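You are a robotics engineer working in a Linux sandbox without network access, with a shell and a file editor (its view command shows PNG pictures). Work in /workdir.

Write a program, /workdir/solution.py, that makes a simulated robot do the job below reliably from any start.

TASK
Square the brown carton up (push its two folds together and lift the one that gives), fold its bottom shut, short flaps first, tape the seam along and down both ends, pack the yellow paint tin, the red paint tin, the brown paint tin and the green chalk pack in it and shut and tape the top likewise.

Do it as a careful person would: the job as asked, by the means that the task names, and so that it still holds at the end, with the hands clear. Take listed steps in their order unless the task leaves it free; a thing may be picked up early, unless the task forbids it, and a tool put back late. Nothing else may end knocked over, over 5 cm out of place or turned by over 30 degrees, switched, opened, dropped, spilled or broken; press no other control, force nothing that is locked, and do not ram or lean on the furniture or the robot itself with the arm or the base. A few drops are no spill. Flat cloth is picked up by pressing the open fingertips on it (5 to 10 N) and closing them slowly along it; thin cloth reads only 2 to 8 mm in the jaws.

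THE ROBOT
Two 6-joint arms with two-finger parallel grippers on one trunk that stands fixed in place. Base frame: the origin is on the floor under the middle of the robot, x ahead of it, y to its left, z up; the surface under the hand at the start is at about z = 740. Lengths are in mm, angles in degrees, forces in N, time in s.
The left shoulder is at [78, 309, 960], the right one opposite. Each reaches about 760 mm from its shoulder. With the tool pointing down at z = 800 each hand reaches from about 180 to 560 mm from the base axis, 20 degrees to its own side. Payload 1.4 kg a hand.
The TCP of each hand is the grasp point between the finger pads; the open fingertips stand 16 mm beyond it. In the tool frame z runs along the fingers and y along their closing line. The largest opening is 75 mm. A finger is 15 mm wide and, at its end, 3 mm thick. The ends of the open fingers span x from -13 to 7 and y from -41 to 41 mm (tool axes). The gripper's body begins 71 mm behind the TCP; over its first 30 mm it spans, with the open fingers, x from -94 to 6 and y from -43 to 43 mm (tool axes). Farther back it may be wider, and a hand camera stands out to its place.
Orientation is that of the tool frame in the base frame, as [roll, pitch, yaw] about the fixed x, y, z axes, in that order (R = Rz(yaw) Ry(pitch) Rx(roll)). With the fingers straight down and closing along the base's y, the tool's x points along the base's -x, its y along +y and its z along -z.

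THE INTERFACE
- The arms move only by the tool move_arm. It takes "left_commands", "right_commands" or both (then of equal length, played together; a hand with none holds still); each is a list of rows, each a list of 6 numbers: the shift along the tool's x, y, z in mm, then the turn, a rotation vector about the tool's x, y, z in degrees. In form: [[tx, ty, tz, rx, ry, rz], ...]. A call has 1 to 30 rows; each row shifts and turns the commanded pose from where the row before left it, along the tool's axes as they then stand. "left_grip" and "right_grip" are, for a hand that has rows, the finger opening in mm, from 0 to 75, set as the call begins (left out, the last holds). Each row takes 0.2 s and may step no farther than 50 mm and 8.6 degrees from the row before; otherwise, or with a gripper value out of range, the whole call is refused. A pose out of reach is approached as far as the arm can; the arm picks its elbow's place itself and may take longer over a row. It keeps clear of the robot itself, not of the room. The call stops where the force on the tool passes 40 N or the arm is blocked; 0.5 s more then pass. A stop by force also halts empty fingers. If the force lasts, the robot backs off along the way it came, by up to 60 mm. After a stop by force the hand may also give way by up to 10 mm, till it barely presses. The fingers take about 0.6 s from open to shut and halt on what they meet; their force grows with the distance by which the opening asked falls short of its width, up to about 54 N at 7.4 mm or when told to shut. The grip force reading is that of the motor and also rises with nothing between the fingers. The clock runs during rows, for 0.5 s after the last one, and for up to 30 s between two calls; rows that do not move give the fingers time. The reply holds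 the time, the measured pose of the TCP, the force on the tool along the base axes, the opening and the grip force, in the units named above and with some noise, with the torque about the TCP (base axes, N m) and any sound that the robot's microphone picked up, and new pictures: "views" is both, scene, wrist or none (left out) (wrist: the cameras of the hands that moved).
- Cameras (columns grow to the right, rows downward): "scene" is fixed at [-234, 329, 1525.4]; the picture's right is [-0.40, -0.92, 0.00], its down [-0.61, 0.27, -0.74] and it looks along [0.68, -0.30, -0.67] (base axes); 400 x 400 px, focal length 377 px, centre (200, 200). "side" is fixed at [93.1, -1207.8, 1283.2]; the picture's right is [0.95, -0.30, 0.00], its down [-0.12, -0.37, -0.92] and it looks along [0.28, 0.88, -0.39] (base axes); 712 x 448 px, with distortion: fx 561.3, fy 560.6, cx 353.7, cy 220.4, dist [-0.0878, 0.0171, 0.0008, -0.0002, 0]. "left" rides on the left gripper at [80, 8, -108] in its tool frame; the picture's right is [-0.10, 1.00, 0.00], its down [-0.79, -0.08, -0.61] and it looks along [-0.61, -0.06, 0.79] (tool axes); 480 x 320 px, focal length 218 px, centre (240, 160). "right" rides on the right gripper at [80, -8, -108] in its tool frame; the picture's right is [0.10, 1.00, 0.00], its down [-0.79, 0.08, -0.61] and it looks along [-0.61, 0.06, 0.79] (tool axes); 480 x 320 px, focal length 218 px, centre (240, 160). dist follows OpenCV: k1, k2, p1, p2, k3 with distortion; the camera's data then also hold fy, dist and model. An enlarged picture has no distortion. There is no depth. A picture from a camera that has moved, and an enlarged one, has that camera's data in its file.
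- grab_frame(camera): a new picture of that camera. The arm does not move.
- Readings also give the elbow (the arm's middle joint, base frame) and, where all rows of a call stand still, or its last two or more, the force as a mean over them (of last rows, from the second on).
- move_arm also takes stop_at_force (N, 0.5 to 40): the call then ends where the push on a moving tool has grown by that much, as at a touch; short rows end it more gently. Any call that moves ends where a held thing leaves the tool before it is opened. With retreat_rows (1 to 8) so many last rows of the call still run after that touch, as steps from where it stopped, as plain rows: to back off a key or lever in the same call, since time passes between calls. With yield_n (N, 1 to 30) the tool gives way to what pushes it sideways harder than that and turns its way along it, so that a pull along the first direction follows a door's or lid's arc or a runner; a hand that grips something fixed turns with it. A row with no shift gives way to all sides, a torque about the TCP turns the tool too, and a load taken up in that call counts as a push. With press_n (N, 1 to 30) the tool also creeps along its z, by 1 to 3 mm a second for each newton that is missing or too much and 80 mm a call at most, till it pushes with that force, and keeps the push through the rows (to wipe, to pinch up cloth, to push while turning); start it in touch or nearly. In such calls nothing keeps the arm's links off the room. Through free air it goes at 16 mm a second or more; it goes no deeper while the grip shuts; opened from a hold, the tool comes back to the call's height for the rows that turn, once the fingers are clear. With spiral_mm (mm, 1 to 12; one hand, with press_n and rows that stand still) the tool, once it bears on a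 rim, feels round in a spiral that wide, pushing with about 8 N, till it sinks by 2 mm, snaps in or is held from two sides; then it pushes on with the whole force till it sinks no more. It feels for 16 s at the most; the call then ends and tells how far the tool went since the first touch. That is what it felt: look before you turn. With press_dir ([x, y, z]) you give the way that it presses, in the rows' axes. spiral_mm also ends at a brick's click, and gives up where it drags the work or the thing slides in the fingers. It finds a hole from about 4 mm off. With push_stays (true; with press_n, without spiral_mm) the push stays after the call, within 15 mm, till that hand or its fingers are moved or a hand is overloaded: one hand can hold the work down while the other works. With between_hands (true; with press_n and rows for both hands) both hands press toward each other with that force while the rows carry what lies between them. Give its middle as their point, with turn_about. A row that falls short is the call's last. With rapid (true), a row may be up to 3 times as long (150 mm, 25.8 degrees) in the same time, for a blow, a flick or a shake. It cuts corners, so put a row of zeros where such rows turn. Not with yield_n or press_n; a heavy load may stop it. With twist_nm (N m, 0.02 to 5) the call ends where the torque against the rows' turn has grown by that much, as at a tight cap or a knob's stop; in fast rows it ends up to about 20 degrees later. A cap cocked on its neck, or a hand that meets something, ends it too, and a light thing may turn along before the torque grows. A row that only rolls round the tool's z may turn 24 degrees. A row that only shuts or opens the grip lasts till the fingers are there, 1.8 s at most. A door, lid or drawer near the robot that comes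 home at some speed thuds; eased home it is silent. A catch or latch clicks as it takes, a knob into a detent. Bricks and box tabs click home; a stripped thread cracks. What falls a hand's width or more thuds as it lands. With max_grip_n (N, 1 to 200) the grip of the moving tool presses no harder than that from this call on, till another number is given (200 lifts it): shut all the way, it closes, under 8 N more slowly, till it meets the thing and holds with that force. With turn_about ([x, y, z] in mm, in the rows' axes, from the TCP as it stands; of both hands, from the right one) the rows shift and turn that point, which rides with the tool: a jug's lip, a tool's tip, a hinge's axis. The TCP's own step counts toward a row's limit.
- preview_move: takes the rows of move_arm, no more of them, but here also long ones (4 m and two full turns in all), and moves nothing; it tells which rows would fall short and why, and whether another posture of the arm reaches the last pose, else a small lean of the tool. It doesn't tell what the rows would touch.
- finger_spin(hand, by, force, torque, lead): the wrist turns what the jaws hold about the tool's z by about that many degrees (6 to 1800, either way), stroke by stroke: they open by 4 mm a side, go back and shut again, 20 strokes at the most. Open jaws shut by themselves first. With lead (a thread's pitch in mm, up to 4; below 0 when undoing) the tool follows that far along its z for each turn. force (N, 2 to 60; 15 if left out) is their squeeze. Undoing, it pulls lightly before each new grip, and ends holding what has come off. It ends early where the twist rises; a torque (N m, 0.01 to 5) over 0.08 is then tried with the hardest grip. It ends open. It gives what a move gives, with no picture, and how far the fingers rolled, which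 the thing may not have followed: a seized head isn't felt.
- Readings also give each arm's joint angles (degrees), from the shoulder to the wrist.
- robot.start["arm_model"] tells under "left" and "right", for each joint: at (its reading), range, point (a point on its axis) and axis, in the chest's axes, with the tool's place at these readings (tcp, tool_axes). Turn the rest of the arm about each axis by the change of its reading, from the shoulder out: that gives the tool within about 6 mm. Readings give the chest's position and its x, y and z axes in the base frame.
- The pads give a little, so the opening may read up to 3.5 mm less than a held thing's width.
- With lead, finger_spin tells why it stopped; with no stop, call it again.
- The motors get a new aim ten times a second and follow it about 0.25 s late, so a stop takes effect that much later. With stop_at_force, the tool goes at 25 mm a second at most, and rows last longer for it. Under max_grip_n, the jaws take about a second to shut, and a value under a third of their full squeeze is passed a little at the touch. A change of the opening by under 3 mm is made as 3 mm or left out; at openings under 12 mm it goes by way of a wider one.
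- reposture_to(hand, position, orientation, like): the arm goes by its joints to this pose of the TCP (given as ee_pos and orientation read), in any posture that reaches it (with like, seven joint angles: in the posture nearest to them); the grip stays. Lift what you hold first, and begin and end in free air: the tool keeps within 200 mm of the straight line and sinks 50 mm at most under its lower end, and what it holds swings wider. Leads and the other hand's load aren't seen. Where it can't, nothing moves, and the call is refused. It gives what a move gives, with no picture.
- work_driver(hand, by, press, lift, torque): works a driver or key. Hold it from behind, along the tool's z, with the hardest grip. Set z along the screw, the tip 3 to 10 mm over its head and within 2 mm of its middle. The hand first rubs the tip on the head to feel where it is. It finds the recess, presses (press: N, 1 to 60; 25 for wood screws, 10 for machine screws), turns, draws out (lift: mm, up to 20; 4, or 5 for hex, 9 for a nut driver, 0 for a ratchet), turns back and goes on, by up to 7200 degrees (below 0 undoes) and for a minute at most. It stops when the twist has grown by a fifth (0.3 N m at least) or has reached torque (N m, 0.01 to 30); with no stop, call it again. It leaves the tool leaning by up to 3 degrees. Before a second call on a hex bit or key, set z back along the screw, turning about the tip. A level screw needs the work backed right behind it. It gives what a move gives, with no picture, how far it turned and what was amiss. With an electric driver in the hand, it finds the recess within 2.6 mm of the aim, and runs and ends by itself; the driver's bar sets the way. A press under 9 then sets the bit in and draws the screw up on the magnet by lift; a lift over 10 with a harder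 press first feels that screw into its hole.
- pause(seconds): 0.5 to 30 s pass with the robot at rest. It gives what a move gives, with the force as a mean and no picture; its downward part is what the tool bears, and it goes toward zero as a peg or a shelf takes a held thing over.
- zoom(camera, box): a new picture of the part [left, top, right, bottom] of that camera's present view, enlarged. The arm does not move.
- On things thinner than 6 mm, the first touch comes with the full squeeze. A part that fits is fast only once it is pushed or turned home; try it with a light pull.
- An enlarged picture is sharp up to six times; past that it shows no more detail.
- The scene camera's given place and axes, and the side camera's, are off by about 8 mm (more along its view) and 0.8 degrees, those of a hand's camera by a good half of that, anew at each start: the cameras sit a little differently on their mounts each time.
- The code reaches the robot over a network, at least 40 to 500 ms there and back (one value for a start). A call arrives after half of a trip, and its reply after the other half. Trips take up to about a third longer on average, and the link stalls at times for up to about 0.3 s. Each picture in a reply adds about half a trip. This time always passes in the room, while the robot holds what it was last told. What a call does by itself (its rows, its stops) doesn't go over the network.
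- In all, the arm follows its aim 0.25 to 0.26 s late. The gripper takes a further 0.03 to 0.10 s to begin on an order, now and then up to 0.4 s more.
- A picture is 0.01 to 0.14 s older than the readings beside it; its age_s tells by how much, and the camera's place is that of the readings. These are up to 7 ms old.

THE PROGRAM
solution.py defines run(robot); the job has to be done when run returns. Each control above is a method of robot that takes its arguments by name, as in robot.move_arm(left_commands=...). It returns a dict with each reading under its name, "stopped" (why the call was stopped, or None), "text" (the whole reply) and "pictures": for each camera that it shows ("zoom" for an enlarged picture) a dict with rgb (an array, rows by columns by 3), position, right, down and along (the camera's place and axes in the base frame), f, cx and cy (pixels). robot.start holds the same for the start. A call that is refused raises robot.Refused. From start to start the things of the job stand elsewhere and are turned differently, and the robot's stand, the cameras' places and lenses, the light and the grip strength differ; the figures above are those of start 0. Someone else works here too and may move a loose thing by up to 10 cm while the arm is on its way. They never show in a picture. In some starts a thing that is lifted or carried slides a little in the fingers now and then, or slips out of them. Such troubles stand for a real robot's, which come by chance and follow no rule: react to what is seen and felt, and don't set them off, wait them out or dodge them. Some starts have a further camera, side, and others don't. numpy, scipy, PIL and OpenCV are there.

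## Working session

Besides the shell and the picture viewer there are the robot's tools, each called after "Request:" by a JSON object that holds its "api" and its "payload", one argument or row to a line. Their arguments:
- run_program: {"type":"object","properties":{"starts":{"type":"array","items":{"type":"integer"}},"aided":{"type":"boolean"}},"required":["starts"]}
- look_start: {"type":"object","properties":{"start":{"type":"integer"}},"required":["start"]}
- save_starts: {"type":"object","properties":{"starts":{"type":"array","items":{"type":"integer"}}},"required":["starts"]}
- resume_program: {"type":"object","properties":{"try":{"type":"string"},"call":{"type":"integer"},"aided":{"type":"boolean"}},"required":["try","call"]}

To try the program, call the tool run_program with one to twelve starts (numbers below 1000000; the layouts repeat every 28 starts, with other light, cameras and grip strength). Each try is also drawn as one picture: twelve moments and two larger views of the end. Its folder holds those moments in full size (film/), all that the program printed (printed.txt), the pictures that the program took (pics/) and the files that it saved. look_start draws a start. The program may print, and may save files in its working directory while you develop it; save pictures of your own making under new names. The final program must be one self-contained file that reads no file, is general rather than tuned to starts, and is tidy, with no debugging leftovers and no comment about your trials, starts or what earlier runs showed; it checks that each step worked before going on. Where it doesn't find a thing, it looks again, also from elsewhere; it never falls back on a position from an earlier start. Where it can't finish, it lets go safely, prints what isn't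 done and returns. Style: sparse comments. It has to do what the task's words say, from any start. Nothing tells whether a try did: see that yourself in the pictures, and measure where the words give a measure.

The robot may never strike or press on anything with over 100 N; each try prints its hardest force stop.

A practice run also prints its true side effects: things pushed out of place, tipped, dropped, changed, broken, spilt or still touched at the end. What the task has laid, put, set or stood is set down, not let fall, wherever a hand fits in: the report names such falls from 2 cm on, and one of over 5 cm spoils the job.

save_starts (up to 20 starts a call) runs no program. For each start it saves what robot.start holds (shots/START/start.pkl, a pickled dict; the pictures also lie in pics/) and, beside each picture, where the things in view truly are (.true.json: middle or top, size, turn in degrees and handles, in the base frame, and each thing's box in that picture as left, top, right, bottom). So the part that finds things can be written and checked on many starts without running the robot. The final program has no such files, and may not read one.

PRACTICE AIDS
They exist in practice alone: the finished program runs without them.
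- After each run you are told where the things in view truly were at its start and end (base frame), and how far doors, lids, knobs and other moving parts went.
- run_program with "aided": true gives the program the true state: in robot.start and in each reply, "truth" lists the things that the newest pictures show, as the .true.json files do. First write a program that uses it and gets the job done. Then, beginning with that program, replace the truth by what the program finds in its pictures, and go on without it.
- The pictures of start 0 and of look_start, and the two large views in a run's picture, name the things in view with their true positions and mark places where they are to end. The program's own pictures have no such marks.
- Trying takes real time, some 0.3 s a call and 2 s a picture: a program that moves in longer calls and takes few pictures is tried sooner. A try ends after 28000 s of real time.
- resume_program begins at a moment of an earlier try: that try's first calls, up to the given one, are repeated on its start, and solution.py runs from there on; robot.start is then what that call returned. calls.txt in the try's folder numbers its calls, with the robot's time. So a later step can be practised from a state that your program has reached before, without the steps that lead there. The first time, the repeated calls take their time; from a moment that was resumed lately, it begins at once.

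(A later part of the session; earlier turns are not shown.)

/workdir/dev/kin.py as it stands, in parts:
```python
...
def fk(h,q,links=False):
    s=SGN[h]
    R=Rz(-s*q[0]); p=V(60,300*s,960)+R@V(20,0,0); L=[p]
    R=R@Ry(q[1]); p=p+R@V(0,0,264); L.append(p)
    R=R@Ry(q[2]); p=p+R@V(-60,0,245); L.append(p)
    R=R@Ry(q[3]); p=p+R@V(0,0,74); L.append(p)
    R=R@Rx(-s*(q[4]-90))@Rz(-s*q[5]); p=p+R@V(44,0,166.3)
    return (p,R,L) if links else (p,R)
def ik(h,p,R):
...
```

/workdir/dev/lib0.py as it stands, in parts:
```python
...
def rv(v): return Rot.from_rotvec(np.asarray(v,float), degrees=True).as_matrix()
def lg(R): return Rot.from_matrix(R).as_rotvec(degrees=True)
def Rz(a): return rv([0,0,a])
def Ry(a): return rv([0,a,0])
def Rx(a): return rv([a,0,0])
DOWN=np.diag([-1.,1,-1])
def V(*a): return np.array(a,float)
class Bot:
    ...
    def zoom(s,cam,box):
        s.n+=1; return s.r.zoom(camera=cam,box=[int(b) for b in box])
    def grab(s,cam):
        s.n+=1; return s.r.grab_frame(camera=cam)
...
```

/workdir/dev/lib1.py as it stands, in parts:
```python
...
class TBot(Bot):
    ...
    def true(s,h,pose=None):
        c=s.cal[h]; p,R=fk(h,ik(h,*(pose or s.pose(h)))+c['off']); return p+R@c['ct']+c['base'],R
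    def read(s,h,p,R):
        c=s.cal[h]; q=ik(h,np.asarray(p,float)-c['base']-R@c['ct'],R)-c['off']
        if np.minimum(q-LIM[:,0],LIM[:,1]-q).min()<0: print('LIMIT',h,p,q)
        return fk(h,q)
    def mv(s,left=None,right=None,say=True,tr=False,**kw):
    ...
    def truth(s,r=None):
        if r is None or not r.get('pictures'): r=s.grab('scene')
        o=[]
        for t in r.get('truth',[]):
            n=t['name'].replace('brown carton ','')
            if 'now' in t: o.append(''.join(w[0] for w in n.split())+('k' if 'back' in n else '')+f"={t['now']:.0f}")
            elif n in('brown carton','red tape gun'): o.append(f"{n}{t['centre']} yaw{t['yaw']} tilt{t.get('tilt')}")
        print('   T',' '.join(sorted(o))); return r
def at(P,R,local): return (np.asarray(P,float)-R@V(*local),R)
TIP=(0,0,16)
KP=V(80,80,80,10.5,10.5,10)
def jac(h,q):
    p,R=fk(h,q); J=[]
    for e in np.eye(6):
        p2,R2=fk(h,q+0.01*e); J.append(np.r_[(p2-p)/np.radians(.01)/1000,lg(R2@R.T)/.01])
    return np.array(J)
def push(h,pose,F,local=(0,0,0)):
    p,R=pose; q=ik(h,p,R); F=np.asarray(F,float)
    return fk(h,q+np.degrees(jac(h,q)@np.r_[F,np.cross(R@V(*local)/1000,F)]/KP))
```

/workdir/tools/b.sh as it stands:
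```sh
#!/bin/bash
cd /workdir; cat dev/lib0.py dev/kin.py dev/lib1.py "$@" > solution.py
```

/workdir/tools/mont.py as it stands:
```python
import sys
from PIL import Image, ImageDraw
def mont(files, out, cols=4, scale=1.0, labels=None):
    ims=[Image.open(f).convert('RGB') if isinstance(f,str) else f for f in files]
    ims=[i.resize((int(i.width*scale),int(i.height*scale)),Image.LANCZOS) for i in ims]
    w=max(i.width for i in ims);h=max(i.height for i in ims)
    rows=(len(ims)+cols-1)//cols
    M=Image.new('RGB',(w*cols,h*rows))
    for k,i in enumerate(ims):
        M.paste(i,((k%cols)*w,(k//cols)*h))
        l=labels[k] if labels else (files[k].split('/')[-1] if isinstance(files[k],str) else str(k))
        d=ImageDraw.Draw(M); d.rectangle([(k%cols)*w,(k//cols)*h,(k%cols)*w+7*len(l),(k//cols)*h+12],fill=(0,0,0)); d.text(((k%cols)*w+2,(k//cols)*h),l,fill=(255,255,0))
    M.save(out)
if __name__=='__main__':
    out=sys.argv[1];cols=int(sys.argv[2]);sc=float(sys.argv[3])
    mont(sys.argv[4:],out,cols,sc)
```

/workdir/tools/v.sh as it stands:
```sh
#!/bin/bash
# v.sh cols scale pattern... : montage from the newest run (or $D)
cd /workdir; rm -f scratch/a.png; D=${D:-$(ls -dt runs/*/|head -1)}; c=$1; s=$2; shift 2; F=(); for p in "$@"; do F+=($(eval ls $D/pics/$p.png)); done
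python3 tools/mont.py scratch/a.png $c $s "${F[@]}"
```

View /workdir/scratch/a.png

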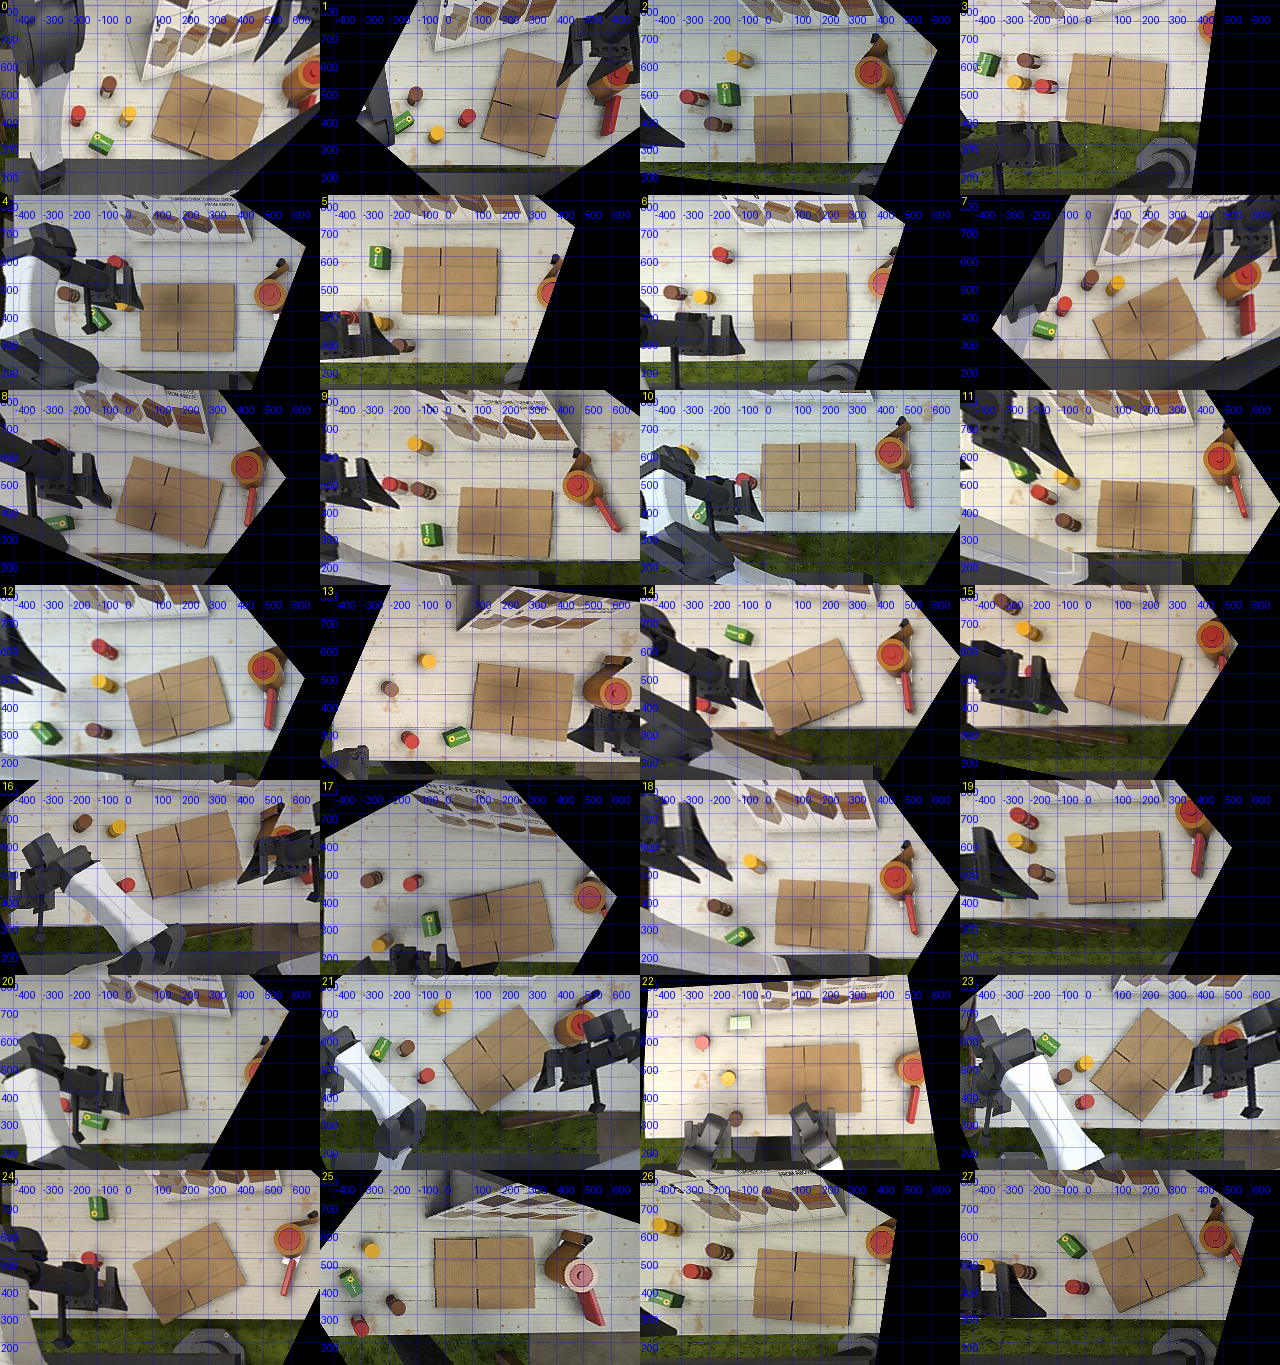

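```bash
cd /workdir; cat >> dev/lib1.py <<'E'
def comp(A,B): return (A[0]+A[1]@B[0],A[1]@B[1])
def inv(A): return (-A[1].T@A[0],A[1].T)
ROLLER=V(105,-62,0)
def gunpose(P,yaw,lean):
    G=Rz(yaw)@Ry(-lean)@np.array([[0,1,0],[0,0,-1],[-1,0,0.]])
    return (np.asarray(P,float)-G@ROLLER,G)
E
python3 - <<'E'
exec(open('/workdir/tools/ut.py').read()); exec(open('/workdir/dev/lib1.py').read())
print(gunpose((0,0,0),0,0),gunpose((0,0,0),0,55))
for al in (0,25):
  grasp=(V(-85,-24.5,0),Ry(-al)@DOWN)
  for P,yaw,lean in (((500,-330,755),0,55),((400,-330,755),0,55),((500,-330,755),0,0),((500,-330,755),0,30),((582,-100,870),0,55),((582,-100,930),0,55),((358,-100,930),0,55),((358,-100,870),0,55),((358,-100,800),0,55),((358,-100,800),0,30)):
    T=comp(gunpose(P,yaw,lean),grasp); print(al,P,lean,T[0],ik('right',*T))
E
```

```text
(array([ 62.,   0., 105.]), array([[ 0.,  1.,  0.],
       [ 0.,  0., -1.],
       [-1.,  0.,  0.]])) (array([-50.4,   0. , 111. ]), array([[ 0.8,  0.6,  0. ],
       [ 0. ,  0. , -1. ],
       [-0.6,  0.8,  0. ]]))
0 (500, -330, 755) 55 [ 365.9 -330.   894.7] [-29.9  74.5  69.1 126.5  29.9 -55. ]
0 (400, -330, 755) 55 [ 265.9 -330.   894.7] [-39.1  62.  100.1 107.9  39.1 -55. ]
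0 (500, -330, 755) 0 [ 537.5 -330.   945. ] [-22.3  95.9 -79.6 253.7  22.3   0. ]
0 (500, -330, 755) 30 [ 437.5 -330.   938.3] [-26.2  84.   40.1 145.9  26.2 -30. ]
0 (582, -100, 870) 55 [ 447.9 -100.  1009.7] [  4.5  37.4 113.7 -61.1   4.5 125. ]
0 (582, -100, 930) 55 [ 447.9 -100.  1069.7] [  4.5  28.6 110.9 -49.5   4.5 125. ]
0 (358, -100, 930) 55 [ 223.9 -100.  1069.7] [  9.6 -17.7 162.9 -55.2   9.6 125. ]
0 (358, -100, 870) 55 [ 223.9 -100.  1009.7] [  9.6   5.6 169.  -84.6   9.6 125. ]
0 (358, -100, 800) 55 [ 223.9 -100.   939.7] [   9.6   41.4  167.5 -118.9    9.6  125. ]
0 (358, -100, 800) 30 [ 295.5 -100.   983.3] [  7.5  27.7 156.3 -94.    7.5 150. ]
25 (500, -330, 755) 55 [ 365.9 -330.   894.7] [-35.4  47.4 100.   77.5  20.  -14.3]
25 (400, -330, 755) 55 [ 265.9 -330.   894.7] [-47.8  41.4 118.8  80.9  30.1 -32. ]
25 (500, -330, 755) 0 [ 537.5 -330.   945. ] [-22.7  82.4 -39.2 176.4  33.2  45.4]
25 (500, -330, 755) 30 [ 437.5 -330.   938.3] [-28.8  50.8  76.7  87.1  26.4  20. ]
25 (582, -100, 870) 55 [ 447.9 -100.  1009.7] [  4.8  16.8 123.1 -20.   29.1  95.7]
25 (582, -100, 930) 55 [ 447.9 -100.  1069.7] [  4.8  10.2 115.9  -6.2  29.1  95.7]
25 (358, -100, 930) 55 [ 223.9 -100.  1069.7] [ 12.5 -48.1 156.1   6.5  35.9 102.2]
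25 (358, -100, 870) 55 [ 223.9 -100.  1009.7] [ 12.5 -42.3 168.8 -12.1  35.9 102.2]
25 (358, -100, 800) 55 [ 223.9 -100.   939.7] [ 12.5  -9.1 180.3 -56.7  35.9 102.2]
25 (358, -100, 800) 30 [ 295.5 -100.   983.3] [  7.9 -10.  151.9  -4.3  29.7 103.9]
```

```bash
cd /workdir; cat > dev/e12.py <<'E'
def run(robot):
    b=TBot(robot)
    G0=(V(488,-441,769),Rz(10)); grasp=(V(-85,-24.5,0),Ry(-25)@DOWN)
    T=comp(G0,grasp); up=lambda T,z:(T[0]+V(0,0,z),T[1])
    def fix(h,T,n=2,**k):
        e=V(0,0,0); w=V(0,0,0)
        for i in range(n):
            p,R=b.true(h); e+=T[0]-p; w+=lg(T[1]@R.T); b.mv(**{h:[(T[0]+e,rv(w)@T[1])]},**k)
    def gun():
        r=b.grab('side')
        for t in r['truth']:
            if 'gun' in t['name'] or 'tape' in t['name']: print('   ',t)
        print('    expected',comp(comp(b.true('right'),inv(grasp)),(V(-36,-8.5,0),np.eye(3)))[0],'F',b.last['right_contact_force'],'M',b.last['right_moment'])
    b.mv(right=[up(T,100),up(T,30)],rg=50); b.mv(right=[T],step=15); fix('right',T,1,views='wrist'); gun()
    b.mv(right=[b.tgt['right']]*4,rg=0); gun()
    b.mv(right=[up(T,100)],step=15); gun()
    b.zoom('side',[300,150,600,340])
    T1=comp(gunpose((520,-130,850),0,55),grasp)
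    b.mv(right=[up(T,200),T1],step=25,turn=5); fix('right',T1,1); gun()
    b.mv(left=[at(V(440,10,800),Rx(-25)@DOWN,TIP)],lg_=0)
    b.zoom('side',[220,130,520,320])
E
tools/b.sh dev/e12.py
```

```text
(no output)
```

Request:
{"api": "run_program", "payload": {
  "starts": [6],
  "aided": true
}}

```text
start 6: the program ran to its end; ended at 18 s after 14 calls; force stops 0; side effects: tape gun is still touched; picture: runs/016_start6/film.png
truly, at the start (base frame, mm): brown carton middle [420.0, -60.0, 742.0], turned -90.0 degrees; yellow paint tin middle [457.0, 199.0, 759.0], turned 2.0 degrees; brown carton inside top [375.0, -60.0, 813.0], turned -90.0 degrees; red paint tin middle [604.0, 130.0, 759.0], turned -175.0 degrees; brown paint tin middle [474.0, 302.0, 759.0], turned -159.0 degrees; green chalk pack middle [342.0, 296.0, 753.0], turned -70.0 degrees; brown carton left bottom flap middle [338.0, -30.0, 748.0], turned to 0.0 degrees (shut 90.0, open 0.0); brown carton front bottom flap middle [334.0, -60.0, 742.0], turned to 0.0 degrees (shut 90.0, open 0.0); brown carton left wall middle [420.0, -30.0, 748.0], turned to 2.0 degrees (shut 90.0, open 0.0); brown carton back bottom flap middle [334.0, -200.0, 751.0], turned to 0.0 degrees (shut 90.0, open 0.0); brown carton right bottom flap middle [338.0, -230.0, 744.0], turned to -0.0 degrees (shut 90.0, open 0.0); brown carton back wall middle [420.0, -200.0, 751.0], turned to 178.0 degrees (shut 90.0, open 0.0); brown carton left top flap middle [502.0, -30.0, 748.0], turned to 0.0 degrees (shut 90.0, open 0.0); brown carton front top flap middle [506.0, -60.0, 742.0], turned to 0.0 degrees (shut 90.0, open 0.0); brown carton right wall middle [420.0, -230.0, 744.0], turned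 to 2.0 degrees (shut 90.0, open 0.0); brown carton back top flap middle [506.0, -200.0, 751.0], turned to 0.0 degrees (shut 90.0, open 0.0)
truly, at the end (base frame, mm): brown carton middle [420.0, -60.0, 742.0], turned -90.0 degrees; yellow paint tin middle [457.0, 199.0, 759.0], turned 2.0 degrees; brown carton inside top [375.0, -60.0, 813.0], turned -90.0 degrees; red paint tin middle [604.0, 130.0, 759.0], turned -175.0 degrees; brown paint tin middle [474.0, 302.0, 759.0], turned -159.0 degrees; green chalk pack middle [342.0, 296.0, 753.0], turned -70.0 degrees; red tape gun middle [431.0, -125.0, 971.0], turned 2.0 degrees; brown carton left wall middle [420.0, -30.0, 748.0], turned to 2.0 degrees (shut 90.0, open 0.0); brown carton left top flap middle [502.0, -30.0, 748.0], turned to 0.0 degrees (shut 90.0, open 0.0); brown carton front top flap middle [506.0, -60.0, 742.0], turned to 0.0 degrees (shut 90.0, open 0.0); brown carton left bottom flap middle [338.0, -30.0, 748.0], turned to 0.0 degrees (shut 90.0, open 0.0); brown carton front bottom flap middle [334.0, -60.0, 742.0], turned to 0.0 degrees (shut 90.0, open 0.0); brown carton back wall middle [420.0, -200.0, 751.0], turned to 178.0 degrees (shut 90.0, open 0.0); brown carton back top flap middle [506.0, -200.0, 751.0], turned to 0.0 degrees (shut 90.0, open 0.0); brown carton back bottom flap middle [334.0, -200.0, 751.0], turned to 0.0 degrees (shut 90.0, open 0.0); brown carton right wall middle [420.0, -230.0, 744.0], turned to 2.0 degrees (shut 90.0, open 0.0)
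truly, parts that move: brown carton left bottom flap turns from 90 (shut) to 0 (open) degrees: 0 at the start, 0 to 0 on the way, 0 at the end; brown carton front bottom flap turns from 90 (shut) to 0 (open) degrees: 0 at the start, 0 to 0 on the way, 0 at the end; brown carton left wall turns from 90 (shut) to 0 (open) degrees: 2 at the start, 2 to 2 on the way, 2 at the end; brown carton back bottom flap turns from 90 (shut) to 0 (open) degrees: 0 at the start, 0 to 0 on the way, 0 at the end; brown carton right bottom flap turns from 90 (shut) to 0 (open) degrees: -0 at the start, -0 to -0 on the way, -0 at the end; brown carton back wall turns from 90 (shut) to 0 (open) degrees: 178 at the start, 178 to 178 on the way, 178 at the end; brown carton left top flap turns from 90 (shut) to 0 (open) degrees: 0 at the start, 0 to 0 on the way, 0 at the end; brown carton front top flap turns from 90 (shut) to 0 (open) degrees: 0 at the start, 0 to 0 on the way, 0 at the end
1 r p [ 410.8 -480.7  804.1] err [ 2.2 -0.8  5.1] rot [-0.8 -0.2 -0.2] F [0.5, 0.2, 2.6] w 50.0
2 r p [ 410.7 -481.2  773.5] err [ 2.1 -1.3  4.5] rot [-0.7 -0.1 -0.1] F [-0.9, 0.4, 2.5] w 50.0
3 r p [ 409.4 -479.7  768.5] err [ 2.9 -1.1  4. ] rot [-0.8 -0.5  0.1] F [-2.0, 1.9, 2.3] w 50.0
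    {'name': 'red tape gun', 'centre': [454.0, -456.0, 769.0], 'size': [307.0, 125.0, 58.0], 'yaw': 10.0, 'tilt': 0, 'foot_top_z': [740.0, 798.0], 'handles': [[365.0, -489.0, 769.0]]}
    expected [ 454.7 -455.2  768.8] F [-2.0, 1.9, 2.3] M [-0.07, 0.08, -0.1]
5 r p [ 410.2 -480.6  768.6] err [ 3.7 -2.   4.1] rot [-0.9 -0.7 -0.2] F [-0.1, 0.2, 1.6] w 21.8
    {'name': 'red tape gun', 'centre': [454.0, -451.0, 769.0], 'size': [307.0, 125.0, 58.0], 'yaw': 10.0, 'tilt': 0, 'foot_top_z': [740.0, 798.0], 'handles': [[365.0, -483.0, 769.0]]}
    expected [ 455.7 -456.3  769. ] F [-0.1, 0.2, 1.6] M [0.03, 0.2, -0.07]
7 r p [ 392.2 -473.4  848.6] err [-16.4   6.5 -20.4] rot [ 1.3  4.7 -0.2] F [0.2, 0.5, -7.3] w 21.8
    {'name': 'red tape gun', 'centre': [433.0, -445.0, 843.0], 'size': [307.0, 125.0, 58.0], 'yaw': 10.0, 'tilt': 6, 'foot_top_z': [798.0, 889.0], 'handles': [[344.0, -477.0, 851.0]]}
    expected [ 437.6 -449.3  845.4] F [0.2, 0.5, -7.3] M [-0.12, 0.15, 0.07]
10 r p [ 389.1 -133.2  968.4] err [  3.2  -3.2 -21.3] rot [-2.2  5.9 -3.3] F [5.4, -2.3, -4.3] w 21.8
11 r p [ 384.4 -129.3  984.3] err [  1.7  -2.5 -26.7] rot [-1.7  8.  -3.2] F [1.4, 0.6, -9.0] w 21.8
    {'name': 'red tape gun', 'centre': [431.0, -125.0, 971.0], 'size': [307.0, 125.0, 58.0], 'yaw': 2.0, 'tilt': 91, 'foot_top_z': [828.0, 1113.0], 'handles': [[346.0, -127.0, 1013.0]]}
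    expected [ 433.1 -129.   967.6] F [1.4, 0.6, -9.0] M [-0.12, 0.25, -0.16]
13 l p [438.2  22.  815.5] err [-1.8  5.2  1. ] rot [ 0.8  0.1 -0.1] F [-10.7, 4.7, 0.8] w 0.0
```

```bash
cd /workdir; D=$(ls -dt runs/*/|head -1); head -20 $D/printed.txt; ls $D/pics/*.png; tools/v.sh 2 0.8 '00[1-9]_{side,right}' '01[0-9]_{side,zoom*}' 2>/dev/null
```

```text
1 r p [ 410.8 -480.7  804.1] err [ 2.2 -0.8  5.1] rot [-0.8 -0.2 -0.2] F [0.5, 0.2, 2.6] w 50.0
2 r p [ 410.7 -481.2  773.5] err [ 2.1 -1.3  4.5] rot [-0.7 -0.1 -0.1] F [-0.9, 0.4, 2.5] w 50.0
3 r p [ 409.4 -479.7  768.5] err [ 2.9 -1.1  4. ] rot [-0.8 -0.5  0.1] F [-2.0, 1.9, 2.3] w 50.0
    {'name': 'red tape gun', 'centre': [454.0, -456.0, 769.0], 'size': [307.0, 125.0, 58.0], 'yaw': 10.0, 'tilt': 0, 'foot_top_z': [740.0, 798.0], 'handles': [[365.0, -489.0, 769.0]]}
    expected [ 454.7 -455.2  768.8] F [-2.0, 1.9, 2.3] M [-0.07, 0.08, -0.1]
5 r p [ 410.2 -480.6  768.6] err [ 3.7 -2.   4.1] rot [-0.9 -0.7 -0.2] F [-0.1, 0.2, 1.6] w 21.8
    {'name': 'red tape gun', 'centre': [454.0, -451.0, 769.0], 'size': [307.0, 125.0, 58.0], 'yaw': 10.0, 'tilt': 0, 'foot_top_z': [740.0, 798.0], 'handles': [[365.0, -483.0, 769.0]]}
    expected [ 455.7 -456.3  769. ] F [-0.1, 0.2, 1.6] M [0.03, 0.2, -0.07]
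7 r p [ 392.2 -473.4  848.6] err [-16.4   6.5 -20.4] rot [ 1.3  4.7 -0.2] F [0.2, 0.5, -7.3] w 21.8
    {'name': 'red tape gun', 'centre': [433.0, -445.0, 843.0], 'size': [307.0, 125.0, 58.0], 'yaw': 10.0, 'tilt': 6, 'foot_top_z': [798.0, 889.0], 'handles': [[344.0, -477.0, 851.0]]}
    expected [ 437.6 -449.3  845.4] F [0.2, 0.5, -7.3] M [-0.12, 0.15, 0.07]
10 r p [ 389.1 -133.2  968.4] err [  3.2  -3.2 -21.3] rot [-2.2  5.9 -3.3] F [5.4, -2.3, -4.3] w 21.8
11 r p [ 384.4 -129.3  984.3] err [  1.7  -2.5 -26.7] rot [-1.7  8.  -3.2] F [1.4, 0.6, -9.0] w 21.8
    {'name': 'red tape gun', 'centre': [431.0, -125.0, 971.0], 'size': [307.0, 125.0, 58.0], 'yaw': 2.0, 'tilt': 91, 'foot_top_z': [828.0, 1113.0], 'handles': [[346.0, -127.0, 1013.0]]}
    expected [ 433.1 -129.   967.6] F [1.4, 0.6, -9.0] M [-0.12, 0.25, -0.16]
13 l p [438.2  22.  815.5] err [-1.8  5.2  1. ] rot [ 0.8  0.1 -0.1] F [-10.7, 4.7, 0.8] w 0.0
runs/016_start6//pics/000_left.png
runs/016_start6//pics/000_right.png
runs/016_start6//pics/000_scene.png
runs/016_start6//pics/000_side.png
runs/016_start6//pics/003_right.png
runs/016_start6//pics/005_side.png
runs/016_start6//pics/007_side.png
runs/016_start6//pics/009_side.png
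runs/016_start6//pics/010_zoom.png
runs/016_start6//pics/014_side.png
runs/016_start6//pics/016_zoom.png
```

View /workdir/scratch/a.png

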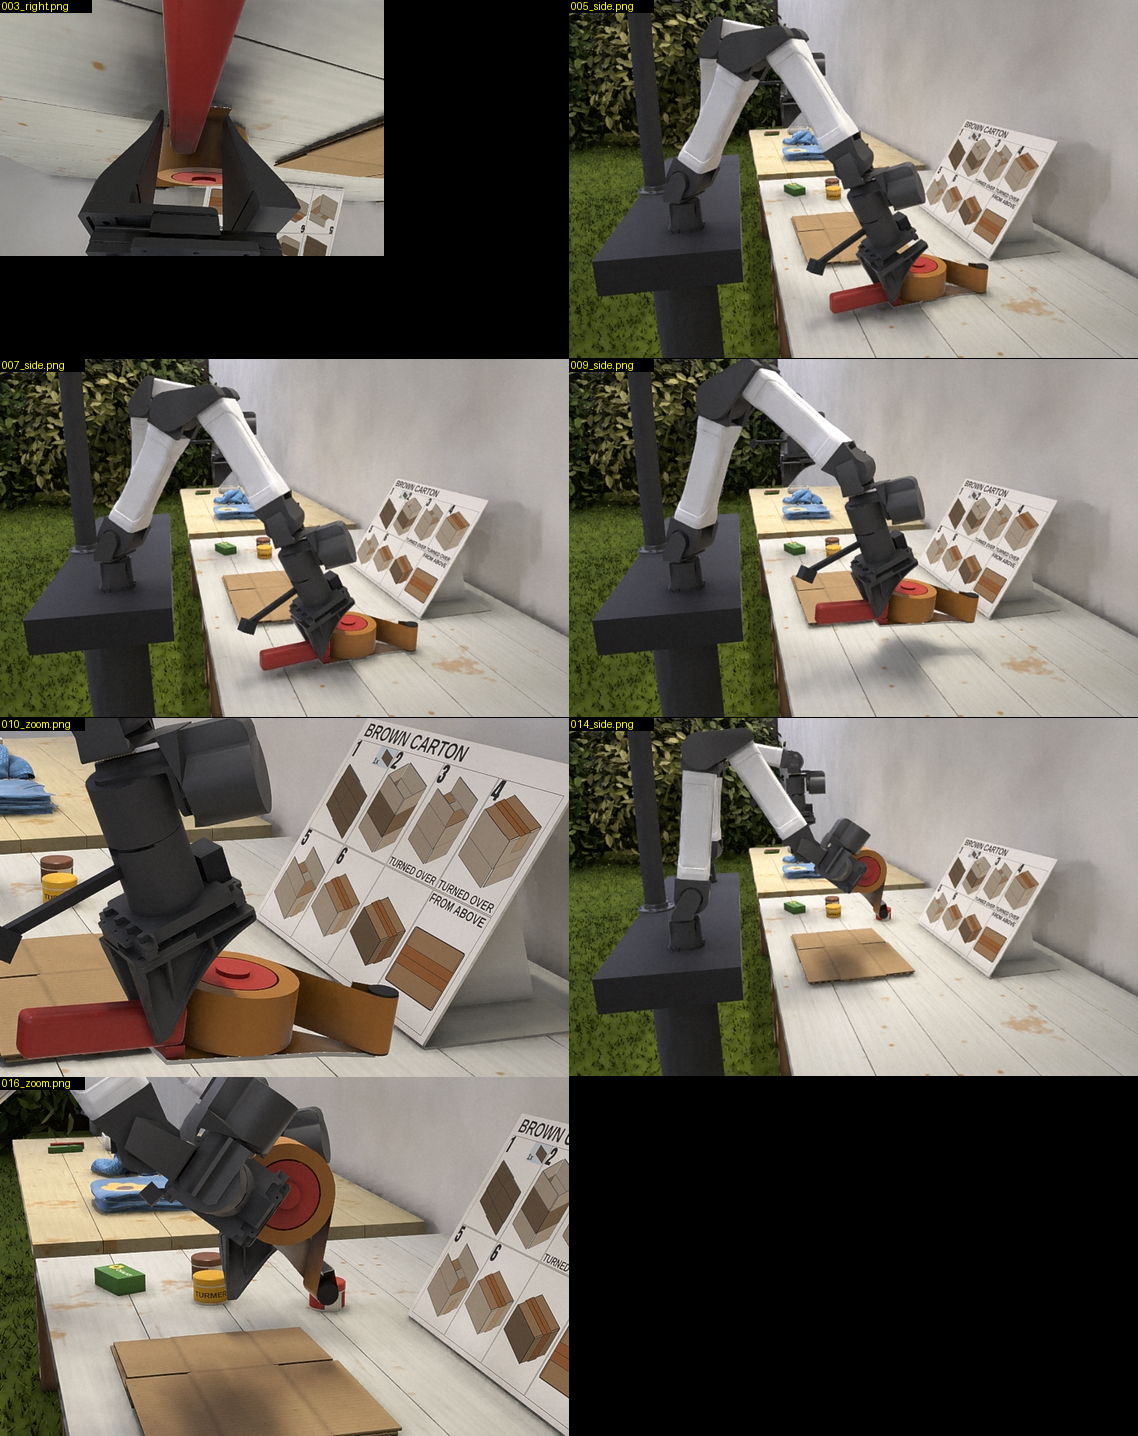

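```bash
cd /workdir; cat >> dev/lib1.py <<'E'
def wrench(h,pose,loads):
    p,R=pose; q=ik(h,p,R); W=sum(np.r_[F,np.cross(R@np.asarray(l,float)/1000,F)] for F,l in loads)
    return fk(h,q+np.degrees(jac(h,q)@W/KP))
E
cat > dev/e13.py <<'E'
def run(robot):
    b=TBot(robot,state=('/workdir/runs/016_start6/states.pkl',13))
    grasp=(V(-85,-21,0),Ry(-25)@DOWN); gi=inv(grasp); loc=lambda P: gi[0]+gi[1]@V(*P)
    def G(P,lean=55,F=(0,0,0)): return wrench('right',comp(gunpose(P,0,lean),grasp),[(V(0,0,4.7),loc((-10,-10,0))),(V(*F),loc(ROLLER))])
    def gun(z=True):
        g=comp(b.true('right'),gi); r=b.last
        print('    roller',g[0]+g[1]@ROLLER,'lean',np.degrees(np.arctan2(g[1][0,0],-g[1][2,0])).round(1),'axis',g[1][:,2].round(2),'F',r['right_contact_force'],'M',r['right_moment'],r['stopped'],[l for l in r['text'].split('\n') if 'ound' in l])
        if z:
            r=b.zoom('side',[270,200,450,313]); print([t for t in r['truth'] if 'tape' in t['name']])
    print(b.last['text'])
    Lf=lambda z,F: push('left',at(V(440,10,z),Rx(-25)@DOWN,TIP),V(0,0,-F),TIP)
    b.mv(left=[Lf(755,0),Lf(752,12)],right=[G((520,-130,800))],step=15,say=False); gun(0)
    b.mv(right=[G((520,-130,768)),G((520,-130,764),F=(0,0,-6))],step=10,turn=2,say=False); gun()
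    for x in (500,470,440,410):
        b.mv(right=[G((x,-130,764),F=(0,0,-6))],step=8,turn=2,say=False); gun(x in (470,410))
    b.mv(right=[G((410,-130,800))],step=8,turn=2,say=False); gun()
    b.mv(right=[G((380,-130,830))],step=8,turn=2,say=False); gun()
    b.truth()
E
tools/b.sh dev/e13.py
```

```text
(no output)
```

Request:
{"api": "resume_program", "payload": {
  "try": "016_start6",
  "call": 13,
  "aided": true
}}

```text
start 6: the program ran to its end; ended at 33 s after 14 calls; force stops 0; side effects: carton left is still touched; tape gun is still touched; picture: runs/017_start6/film.png
truly, at the start (base frame, mm): brown carton middle [420.0, -60.0, 742.0], turned -90.0 degrees; yellow paint tin middle [457.0, 199.0, 759.0], turned 2.0 degrees; brown carton inside top [375.0, -60.0, 813.0], turned -90.0 degrees; red paint tin middle [604.0, 130.0, 759.0], turned -175.0 degrees; brown paint tin middle [474.0, 302.0, 759.0], turned -159.0 degrees; green chalk pack middle [342.0, 296.0, 753.0], turned -70.0 degrees; brown carton left bottom flap middle [338.0, -30.0, 748.0], turned to 0.0 degrees (shut 90.0, open 0.0); brown carton front bottom flap middle [334.0, -60.0, 742.0], turned to 0.0 degrees (shut 90.0, open 0.0); brown carton left wall middle [420.0, -30.0, 748.0], turned to 2.0 degrees (shut 90.0, open 0.0); brown carton back bottom flap middle [334.0, -200.0, 751.0], turned to 0.0 degrees (shut 90.0, open 0.0); brown carton right bottom flap middle [338.0, -230.0, 744.0], turned to -0.0 degrees (shut 90.0, open 0.0); brown carton back wall middle [420.0, -200.0, 751.0], turned to 178.0 degrees (shut 90.0, open 0.0); brown carton left top flap middle [502.0, -30.0, 748.0], turned to 0.0 degrees (shut 90.0, open 0.0); brown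 carton front top flap middle [506.0, -60.0, 742.0], turned to 0.0 degrees (shut 90.0, open 0.0); brown carton right wall middle [420.0, -230.0, 744.0], turned to 2.0 degrees (shut 90.0, open 0.0); brown carton back top flap middle [506.0, -200.0, 751.0], turned to 0.0 degrees (shut 90.0, open 0.0)
truly, at the end (base frame, mm): brown carton middle [420.0, -60.0, 742.0], turned -90.0 degrees; yellow paint tin middle [457.0, 199.0, 759.0], turned 2.0 degrees; brown carton inside top [375.0, -60.0, 813.0], turned -90.0 degrees; red paint tin middle [604.0, 130.0, 759.0], turned -175.0 degrees; brown paint tin middle [474.0, 302.0, 759.0], turned -159.0 degrees; green chalk pack middle [342.0, 296.0, 753.0], turned -70.0 degrees; brown carton left wall middle [420.0, -30.0, 748.0], turned to 2.0 degrees (shut 90.0, open 0.0); brown carton left top flap middle [502.0, -30.0, 748.0], turned to 0.0 degrees (shut 90.0, open 0.0); red tape gun middle [299.0, -126.0, 962.0], turned 0.0 degrees; brown carton front top flap middle [506.0, -60.0, 742.0], turned to 0.1 degrees (shut 90.0, open 0.0); brown carton left bottom flap middle [337.0, -30.0, 748.0], turned to 0.0 degrees (shut 90.0, open 0.0); brown carton front bottom flap middle [334.0, -60.0, 742.0], turned to 0.0 degrees (shut 90.0, open 0.0); brown carton back wall middle [420.0, -200.0, 751.0], turned to 178.0 degrees (shut 90.0, open 0.0); brown carton back top flap middle [506.0, -200.0, 750.0], turned to 0.5 degrees (shut 90.0, open 0.0); brown carton back bottom flap middle [334.0, -200.0, 751.0], turned to 0.0 degrees (shut 90.0, open 0.0); brown carton right wall middle [420.0, -230.0, 744.0], turned to 2.0 degrees (shut 90.0, open 0.0)
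truly, parts that move: brown carton left bottom flap turns from 90 (shut) to 0 (open) degrees: 0 at the start, 0 to 0 on the way, 0 at the end; brown carton front bottom flap turns from 90 (shut) to 0 (open) degrees: 0 at the start, 0 to 0 on the way, 0 at the end; brown carton left wall turns from 90 (shut) to 0 (open) degrees: 2 at the start, 2 to 2 on the way, 2 at the end; brown carton back bottom flap turns from 90 (shut) to 0 (open) degrees: 0 at the start, 0 to 0 on the way, 0 at the end; brown carton right bottom flap turns from 90 (shut) to 0 (open) degrees: -0 at the start, -0 to -0 on the way, -0 at the end; brown carton back wall turns from 90 (shut) to 0 (open) degrees: 178 at the start, 178 to 178 on the way, 178 at the end; brown carton left top flap turns from 90 (shut) to 0 (open) degrees: 0 at the start, 0 to 0 on the way, 0 at the end; brown carton front top flap turns from 90 (shut) to 0 (open) degrees: 0 at the start, 0 to 0.1 on the way, 0.1 at the end
, 68.2, 30.4]
left_elbow: [268.0, 196.0, 1117.1]
right_ee_pos: [377.8, -126.1, 988.4]
right_orientation: [106.1, -29.7, 150.7]
right_contact_force: [0.9, 0.5, -6.6]
right_moment: [-0.08, 0.3, -0.07]
right_gripper_width: 21.8
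right_finger_force: 58.8
right_joint angles: [0.9, 6.3, 0.0, 141.3, -24.2, 25.9, 90.0]
right_elbow: [109.2, -298.8, 1222.0]
left joints allow a turn about the tool's z of: [150.0, -80.0]
chest position: [0.0, 0.1, 960.1]
chest axes: [[1.0, 0.0, -0.0001], [0.0, 1.0, 0.0], [0.0001, 0.0, 1.0]]
    roller [ 523.3 -128.6  807.2] lean 55.6 axis [ 0. -1. -0.] F [-0.7, -0.2, -1.9] M [-0.02, 0.32, -0.02] None []
    roller [ 511.5 -133.8  752.9] lean 51.9 axis [-0. -1.  0.] F [-2.7, -0.5, 4.0] M [-0.12, -0.17, -0.14] None []
[{'name': 'red tape gun', 'centre': [434.0, -127.0, 890.0], 'size': [307.0, 125.0, 58.0], 'yaw': 0.0, 'tilt': 90, 'foot_top_z': [747.0, 1033.0], 'handles': [[349.0, -127.0, 933.0]]}]
    roller [ 496.3 -132.9  753.3] lean 52.8 axis [-0. -1.  0.] F [3.4, -0.6, -2.7] M [0.02, -0.3, 0.06] None []
    roller [ 466.6 -133.8  754. ] lean 52.8 axis [-0. -1.  0.] F [4.6, 0.6, -5.2] M [0.01, -0.29, 0.01] None []
[{'name': 'red tape gun', 'centre': [387.0, -127.0, 889.0], 'size': [307.0, 125.0, 58.0], 'yaw': 0.0, 'tilt': 90, 'foot_top_z': [747.0, 1030.0], 'handles': [[302.0, -127.0, 930.0]]}]
    roller [ 437.1 -134.1  754. ] lean 53.0 axis [-0. -1.  0.] F [3.0, -0.7, -3.6] M [-0.01, -0.32, 0.01] None []
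    roller [ 407.  -133.3  753.9] lean 53.0 axis [-0. -1.  0.] F [2.9, -0.8, -2.3] M [0.02, -0.34, 0.04] None []
[{'name': 'red tape gun', 'centre': [328.0, -127.0, 888.0], 'size': [307.0, 125.0, 58.0], 'yaw': 0.0, 'tilt': 90, 'foot_top_z': [747.0, 1029.0], 'handles': [[242.0, -127.0, 929.0]]}]
    roller [ 408.4 -133.6  794.8] lean 54.4 axis [-0. -1.  0.] F [-0.1, 2.7, -11.0] M [-0.09, 0.2, -0.18] None []
[{'name': 'red tape gun', 'centre': [324.0, -127.0, 926.0], 'size': [307.0, 125.0, 58.0], 'yaw': 0.0, 'tilt': 90, 'foot_top_z': [786.0, 1066.0], 'handles': [[238.0, -127.0, 966.0]]}]
    roller [ 386.9 -132.   833.9] lean 56.1 axis [-0. -1.  0.] F [3.4, -1.7, -1.8] M [-0.06, 0.28, -0.11] None []
[{'name': 'red tape gun', 'centre': [299.0, -126.0, 962.0], 'size': [307.0, 125.0, 58.0], 'yaw': 0.0, 'tilt': 90, 'foot_top_z': [826.0, 1099.0], 'handles': [[212.0, -127.0, 999.0]]}]
   T bbfk=0 brown carton[420.0, -60.0, 742.0] yaw-90.0 tilt0 btfk=0 bwk=178 fbf=0 ftf=0 lbf=0 ltf=0 lw=2 red tape gun[299.0, -126.0, 962.0] yaw0.0 tilt90 rw=2
```

```bash
cd /workdir; D=$(ls -dt runs/*/|head -1); grep roller $D/printed.txt; tools/v.sh 2 0.8 '0{1[5-9],[2-9][0-9]}_zoom' 2>/dev/null
```

```text
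    roller [ 523.3 -128.6  807.2] lean 55.6 axis [ 0. -1. -0.] F [-0.7, -0.2, -1.9] M [-0.02, 0.32, -0.02] None []
    roller [ 511.5 -133.8  752.9] lean 51.9 axis [-0. -1.  0.] F [-2.7, -0.5, 4.0] M [-0.12, -0.17, -0.14] None []
    roller [ 496.3 -132.9  753.3] lean 52.8 axis [-0. -1.  0.] F [3.4, -0.6, -2.7] M [0.02, -0.3, 0.06] None []
    roller [ 466.6 -133.8  754. ] lean 52.8 axis [-0. -1.  0.] F [4.6, 0.6, -5.2] M [0.01, -0.29, 0.01] None []
    roller [ 437.1 -134.1  754. ] lean 53.0 axis [-0. -1.  0.] F [3.0, -0.7, -3.6] M [-0.01, -0.32, 0.01] None []
    roller [ 407.  -133.3  753.9] lean 53.0 axis [-0. -1.  0.] F [2.9, -0.8, -2.3] M [0.02, -0.34, 0.04] None []
    roller [ 408.4 -133.6  794.8] lean 54.4 axis [-0. -1.  0.] F [-0.1, 2.7, -11.0] M [-0.09, 0.2, -0.18] None []
    roller [ 386.9 -132.   833.9] lean 56.1 axis [-0. -1.  0.] F [3.4, -1.7, -1.8] M [-0.06, 0.28, -0.11] None []
```

View /workdir/scratch/a.png

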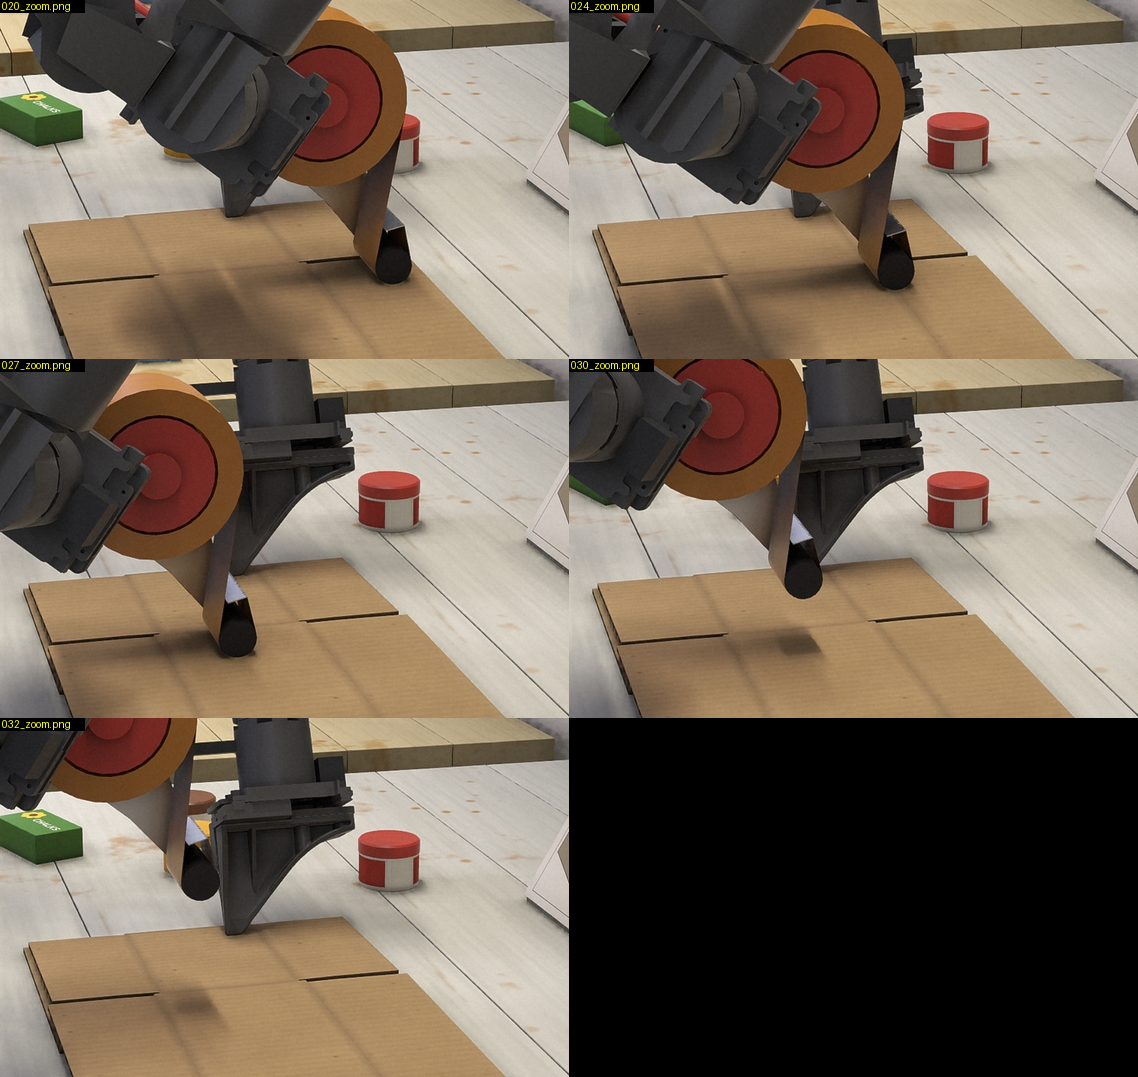

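```bash
cd /workdir; python3 - <<'E'
exec(open('/workdir/tools/ut.py').read()); exec(open('/workdir/dev/lib1.py').read())
grasp=(V(-85,-24.5,0),Ry(-25)@DOWN)
for yaw in (0,-15):
 for lean in (55,30,10,0,-20,-35):
  for x in (340,400):
    T=comp(gunpose((x,-110,765),yaw,lean),grasp); print(yaw,lean,x,T[0],ik('right',*T))
E
cat > dev/e14.py <<'E'
def run(robot):
    b=TBot(robot,state=('/workdir/runs/016_start6/states.pkl',13))
    grasp=(V(-85,-21,0),Ry(-25)@DOWN); gi=inv(grasp); loc=lambda P: gi[0]+gi[1]@V(*P)
    def G(P,lean=55,F=(0,0,0)): return wrench('right',comp(gunpose(P,0,lean),grasp),[(V(0,0,4.7),loc((-10,-10,0))),(V(*F),loc(ROLLER))])
    def gun(z=True):
        g=comp(b.true('right'),gi); r=b.last
        print('    roller',g[0]+g[1]@ROLLER,'lean',np.degrees(np.arctan2(g[1][0,0],-g[1][2,0])).round(1),'F',r['right_contact_force'],'M',r['right_moment'],r['stopped'],[l for l in r['text'].split('\n') if 'ound' in l])
        if z: r=b.zoom('side',[240,210,420,323])
    Lf=lambda z,F: push('left',at(V(440,10,z),Rx(-25)@DOWN,TIP),V(0,0,-F),TIP)
    b.mv(left=[Lf(755,0),Lf(752,12)],right=[G((480,-110,800))],step=15,say=False); gun(0)
    for lean,F,x in ((50,16,480),(25,10,420),(0,10,380),(-20,10,365)):
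        print('lean',lean)
        b.mv(right=[G((x,-110,800),lean)],step=20,turn=5,say=False)
        b.mv(right=[G((x,-110,768),lean),G((x,-110,760),lean,F=(0,0,-F))],step=10,turn=2,say=False); gun(0)
        b.mv(right=[G((x-40,-110,760),lean,F=(0,0,-F))],step=8,turn=2,say=False); gun(0)
        b.mv(right=[G((x-40,-110,800),lean)],step=8,turn=2,say=False); gun()
    b.truth()
E
tools/b.sh dev/e14.py
```

```text
0 55 340 [ 205.9 -110.   904.7] [   9.7   30.8  186.  -100.7   33.4  100.1]
0 55 400 [ 265.9 -110.   904.7] [  6.5  19.1 172.2 -72.9  30.6  97.4]
0 30 340 [ 277.5 -110.   948.3] [  5.8  -6.3 159.2 -12.5  28.3 100.7]
0 30 400 [ 337.5 -110.   948.3] [  4.5   6.7 145.6  -9.9  27.5  98.5]
0 10 340 [ 343.9 -110.   958.6] [  4.2   9.2 134.5  17.7  26.1  99.6]
0 10 400 [ 403.9 -110.   958.6] [  3.5  20.6 119.   23.2  25.8  97.9]
0 0 340 [ 377.5 -110.   955. ] [  3.7  19.  121.5  31.5  25.3  98.8]
0 0 400 [ 437.5 -110.   955. ] [  3.1  30.2 104.4  38.7  25.2  97.4]
0 -20 340 [ 440.2 -110.   930.7] [ 3.  40.6 93.9 59.1 24.1 97. ]
0 -20 400 [ 500.2 -110.   930.7] [ 2.6 53.6 70.1 70.9 24.2 96. ]
0 -35 340 [ 479.7 -110.   899.1] [ 2.7 59.  70.  80.9 23.5 95.6]
0 -35 400 [ 539.7 -110.   899.1] [  2.4  85.   17.6 107.9  23.7  94.9]
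-15 55 340 [210.4 -75.3 904.7] [  39.3   83.1  189.  -167.6   75.7  118.7]
-15 55 400 [270.4 -75.3 904.7] [  25.4   32.1  178.6 -104.8   62.2  114.8]
-15 30 340 [279.6 -93.8 948.3] [ 16.1 -13.9 172.1 -38.9  48.2 126.9]
-15 30 400 [339.6 -93.8 948.3] [ 11.9   0.9 159.5 -39.   44.5 123.9]
-15 10 340 [ 343.8 -111.   958.6] [  6.5  -2.1 152.  -13.8  35.3 128.7]
-15 10 400 [ 403.8 -111.   958.6] [  5.2  10.1 138.2 -10.8  34.4 127. ]
-15 0 340 [ 376.2 -119.7  955. ] [  3.5   6.6 141.3  -2.2  30.8 128.4]
-15 0 400 [ 436.2 -119.7  955. ] [  2.9  17.8 126.6   2.3  30.4 127.4]
-15 -20 340 [ 436.8 -135.9  930.7] [ -0.4  26.2 118.6  22.6  24.  125.7]
-15 -20 400 [ 496.8 -135.9  930.7] [ -0.3  36.6 101.1  29.6  24.  125.8]
-15 -35 340 [ 474.9 -146.2  899.1] [ -2.1  42.4  99.9  43.3  20.4 121.7]
-15 -35 400 [ 534.9 -146.2  899.1] [ -1.8  53.5  78.5  52.9  20.3 122.5]
```

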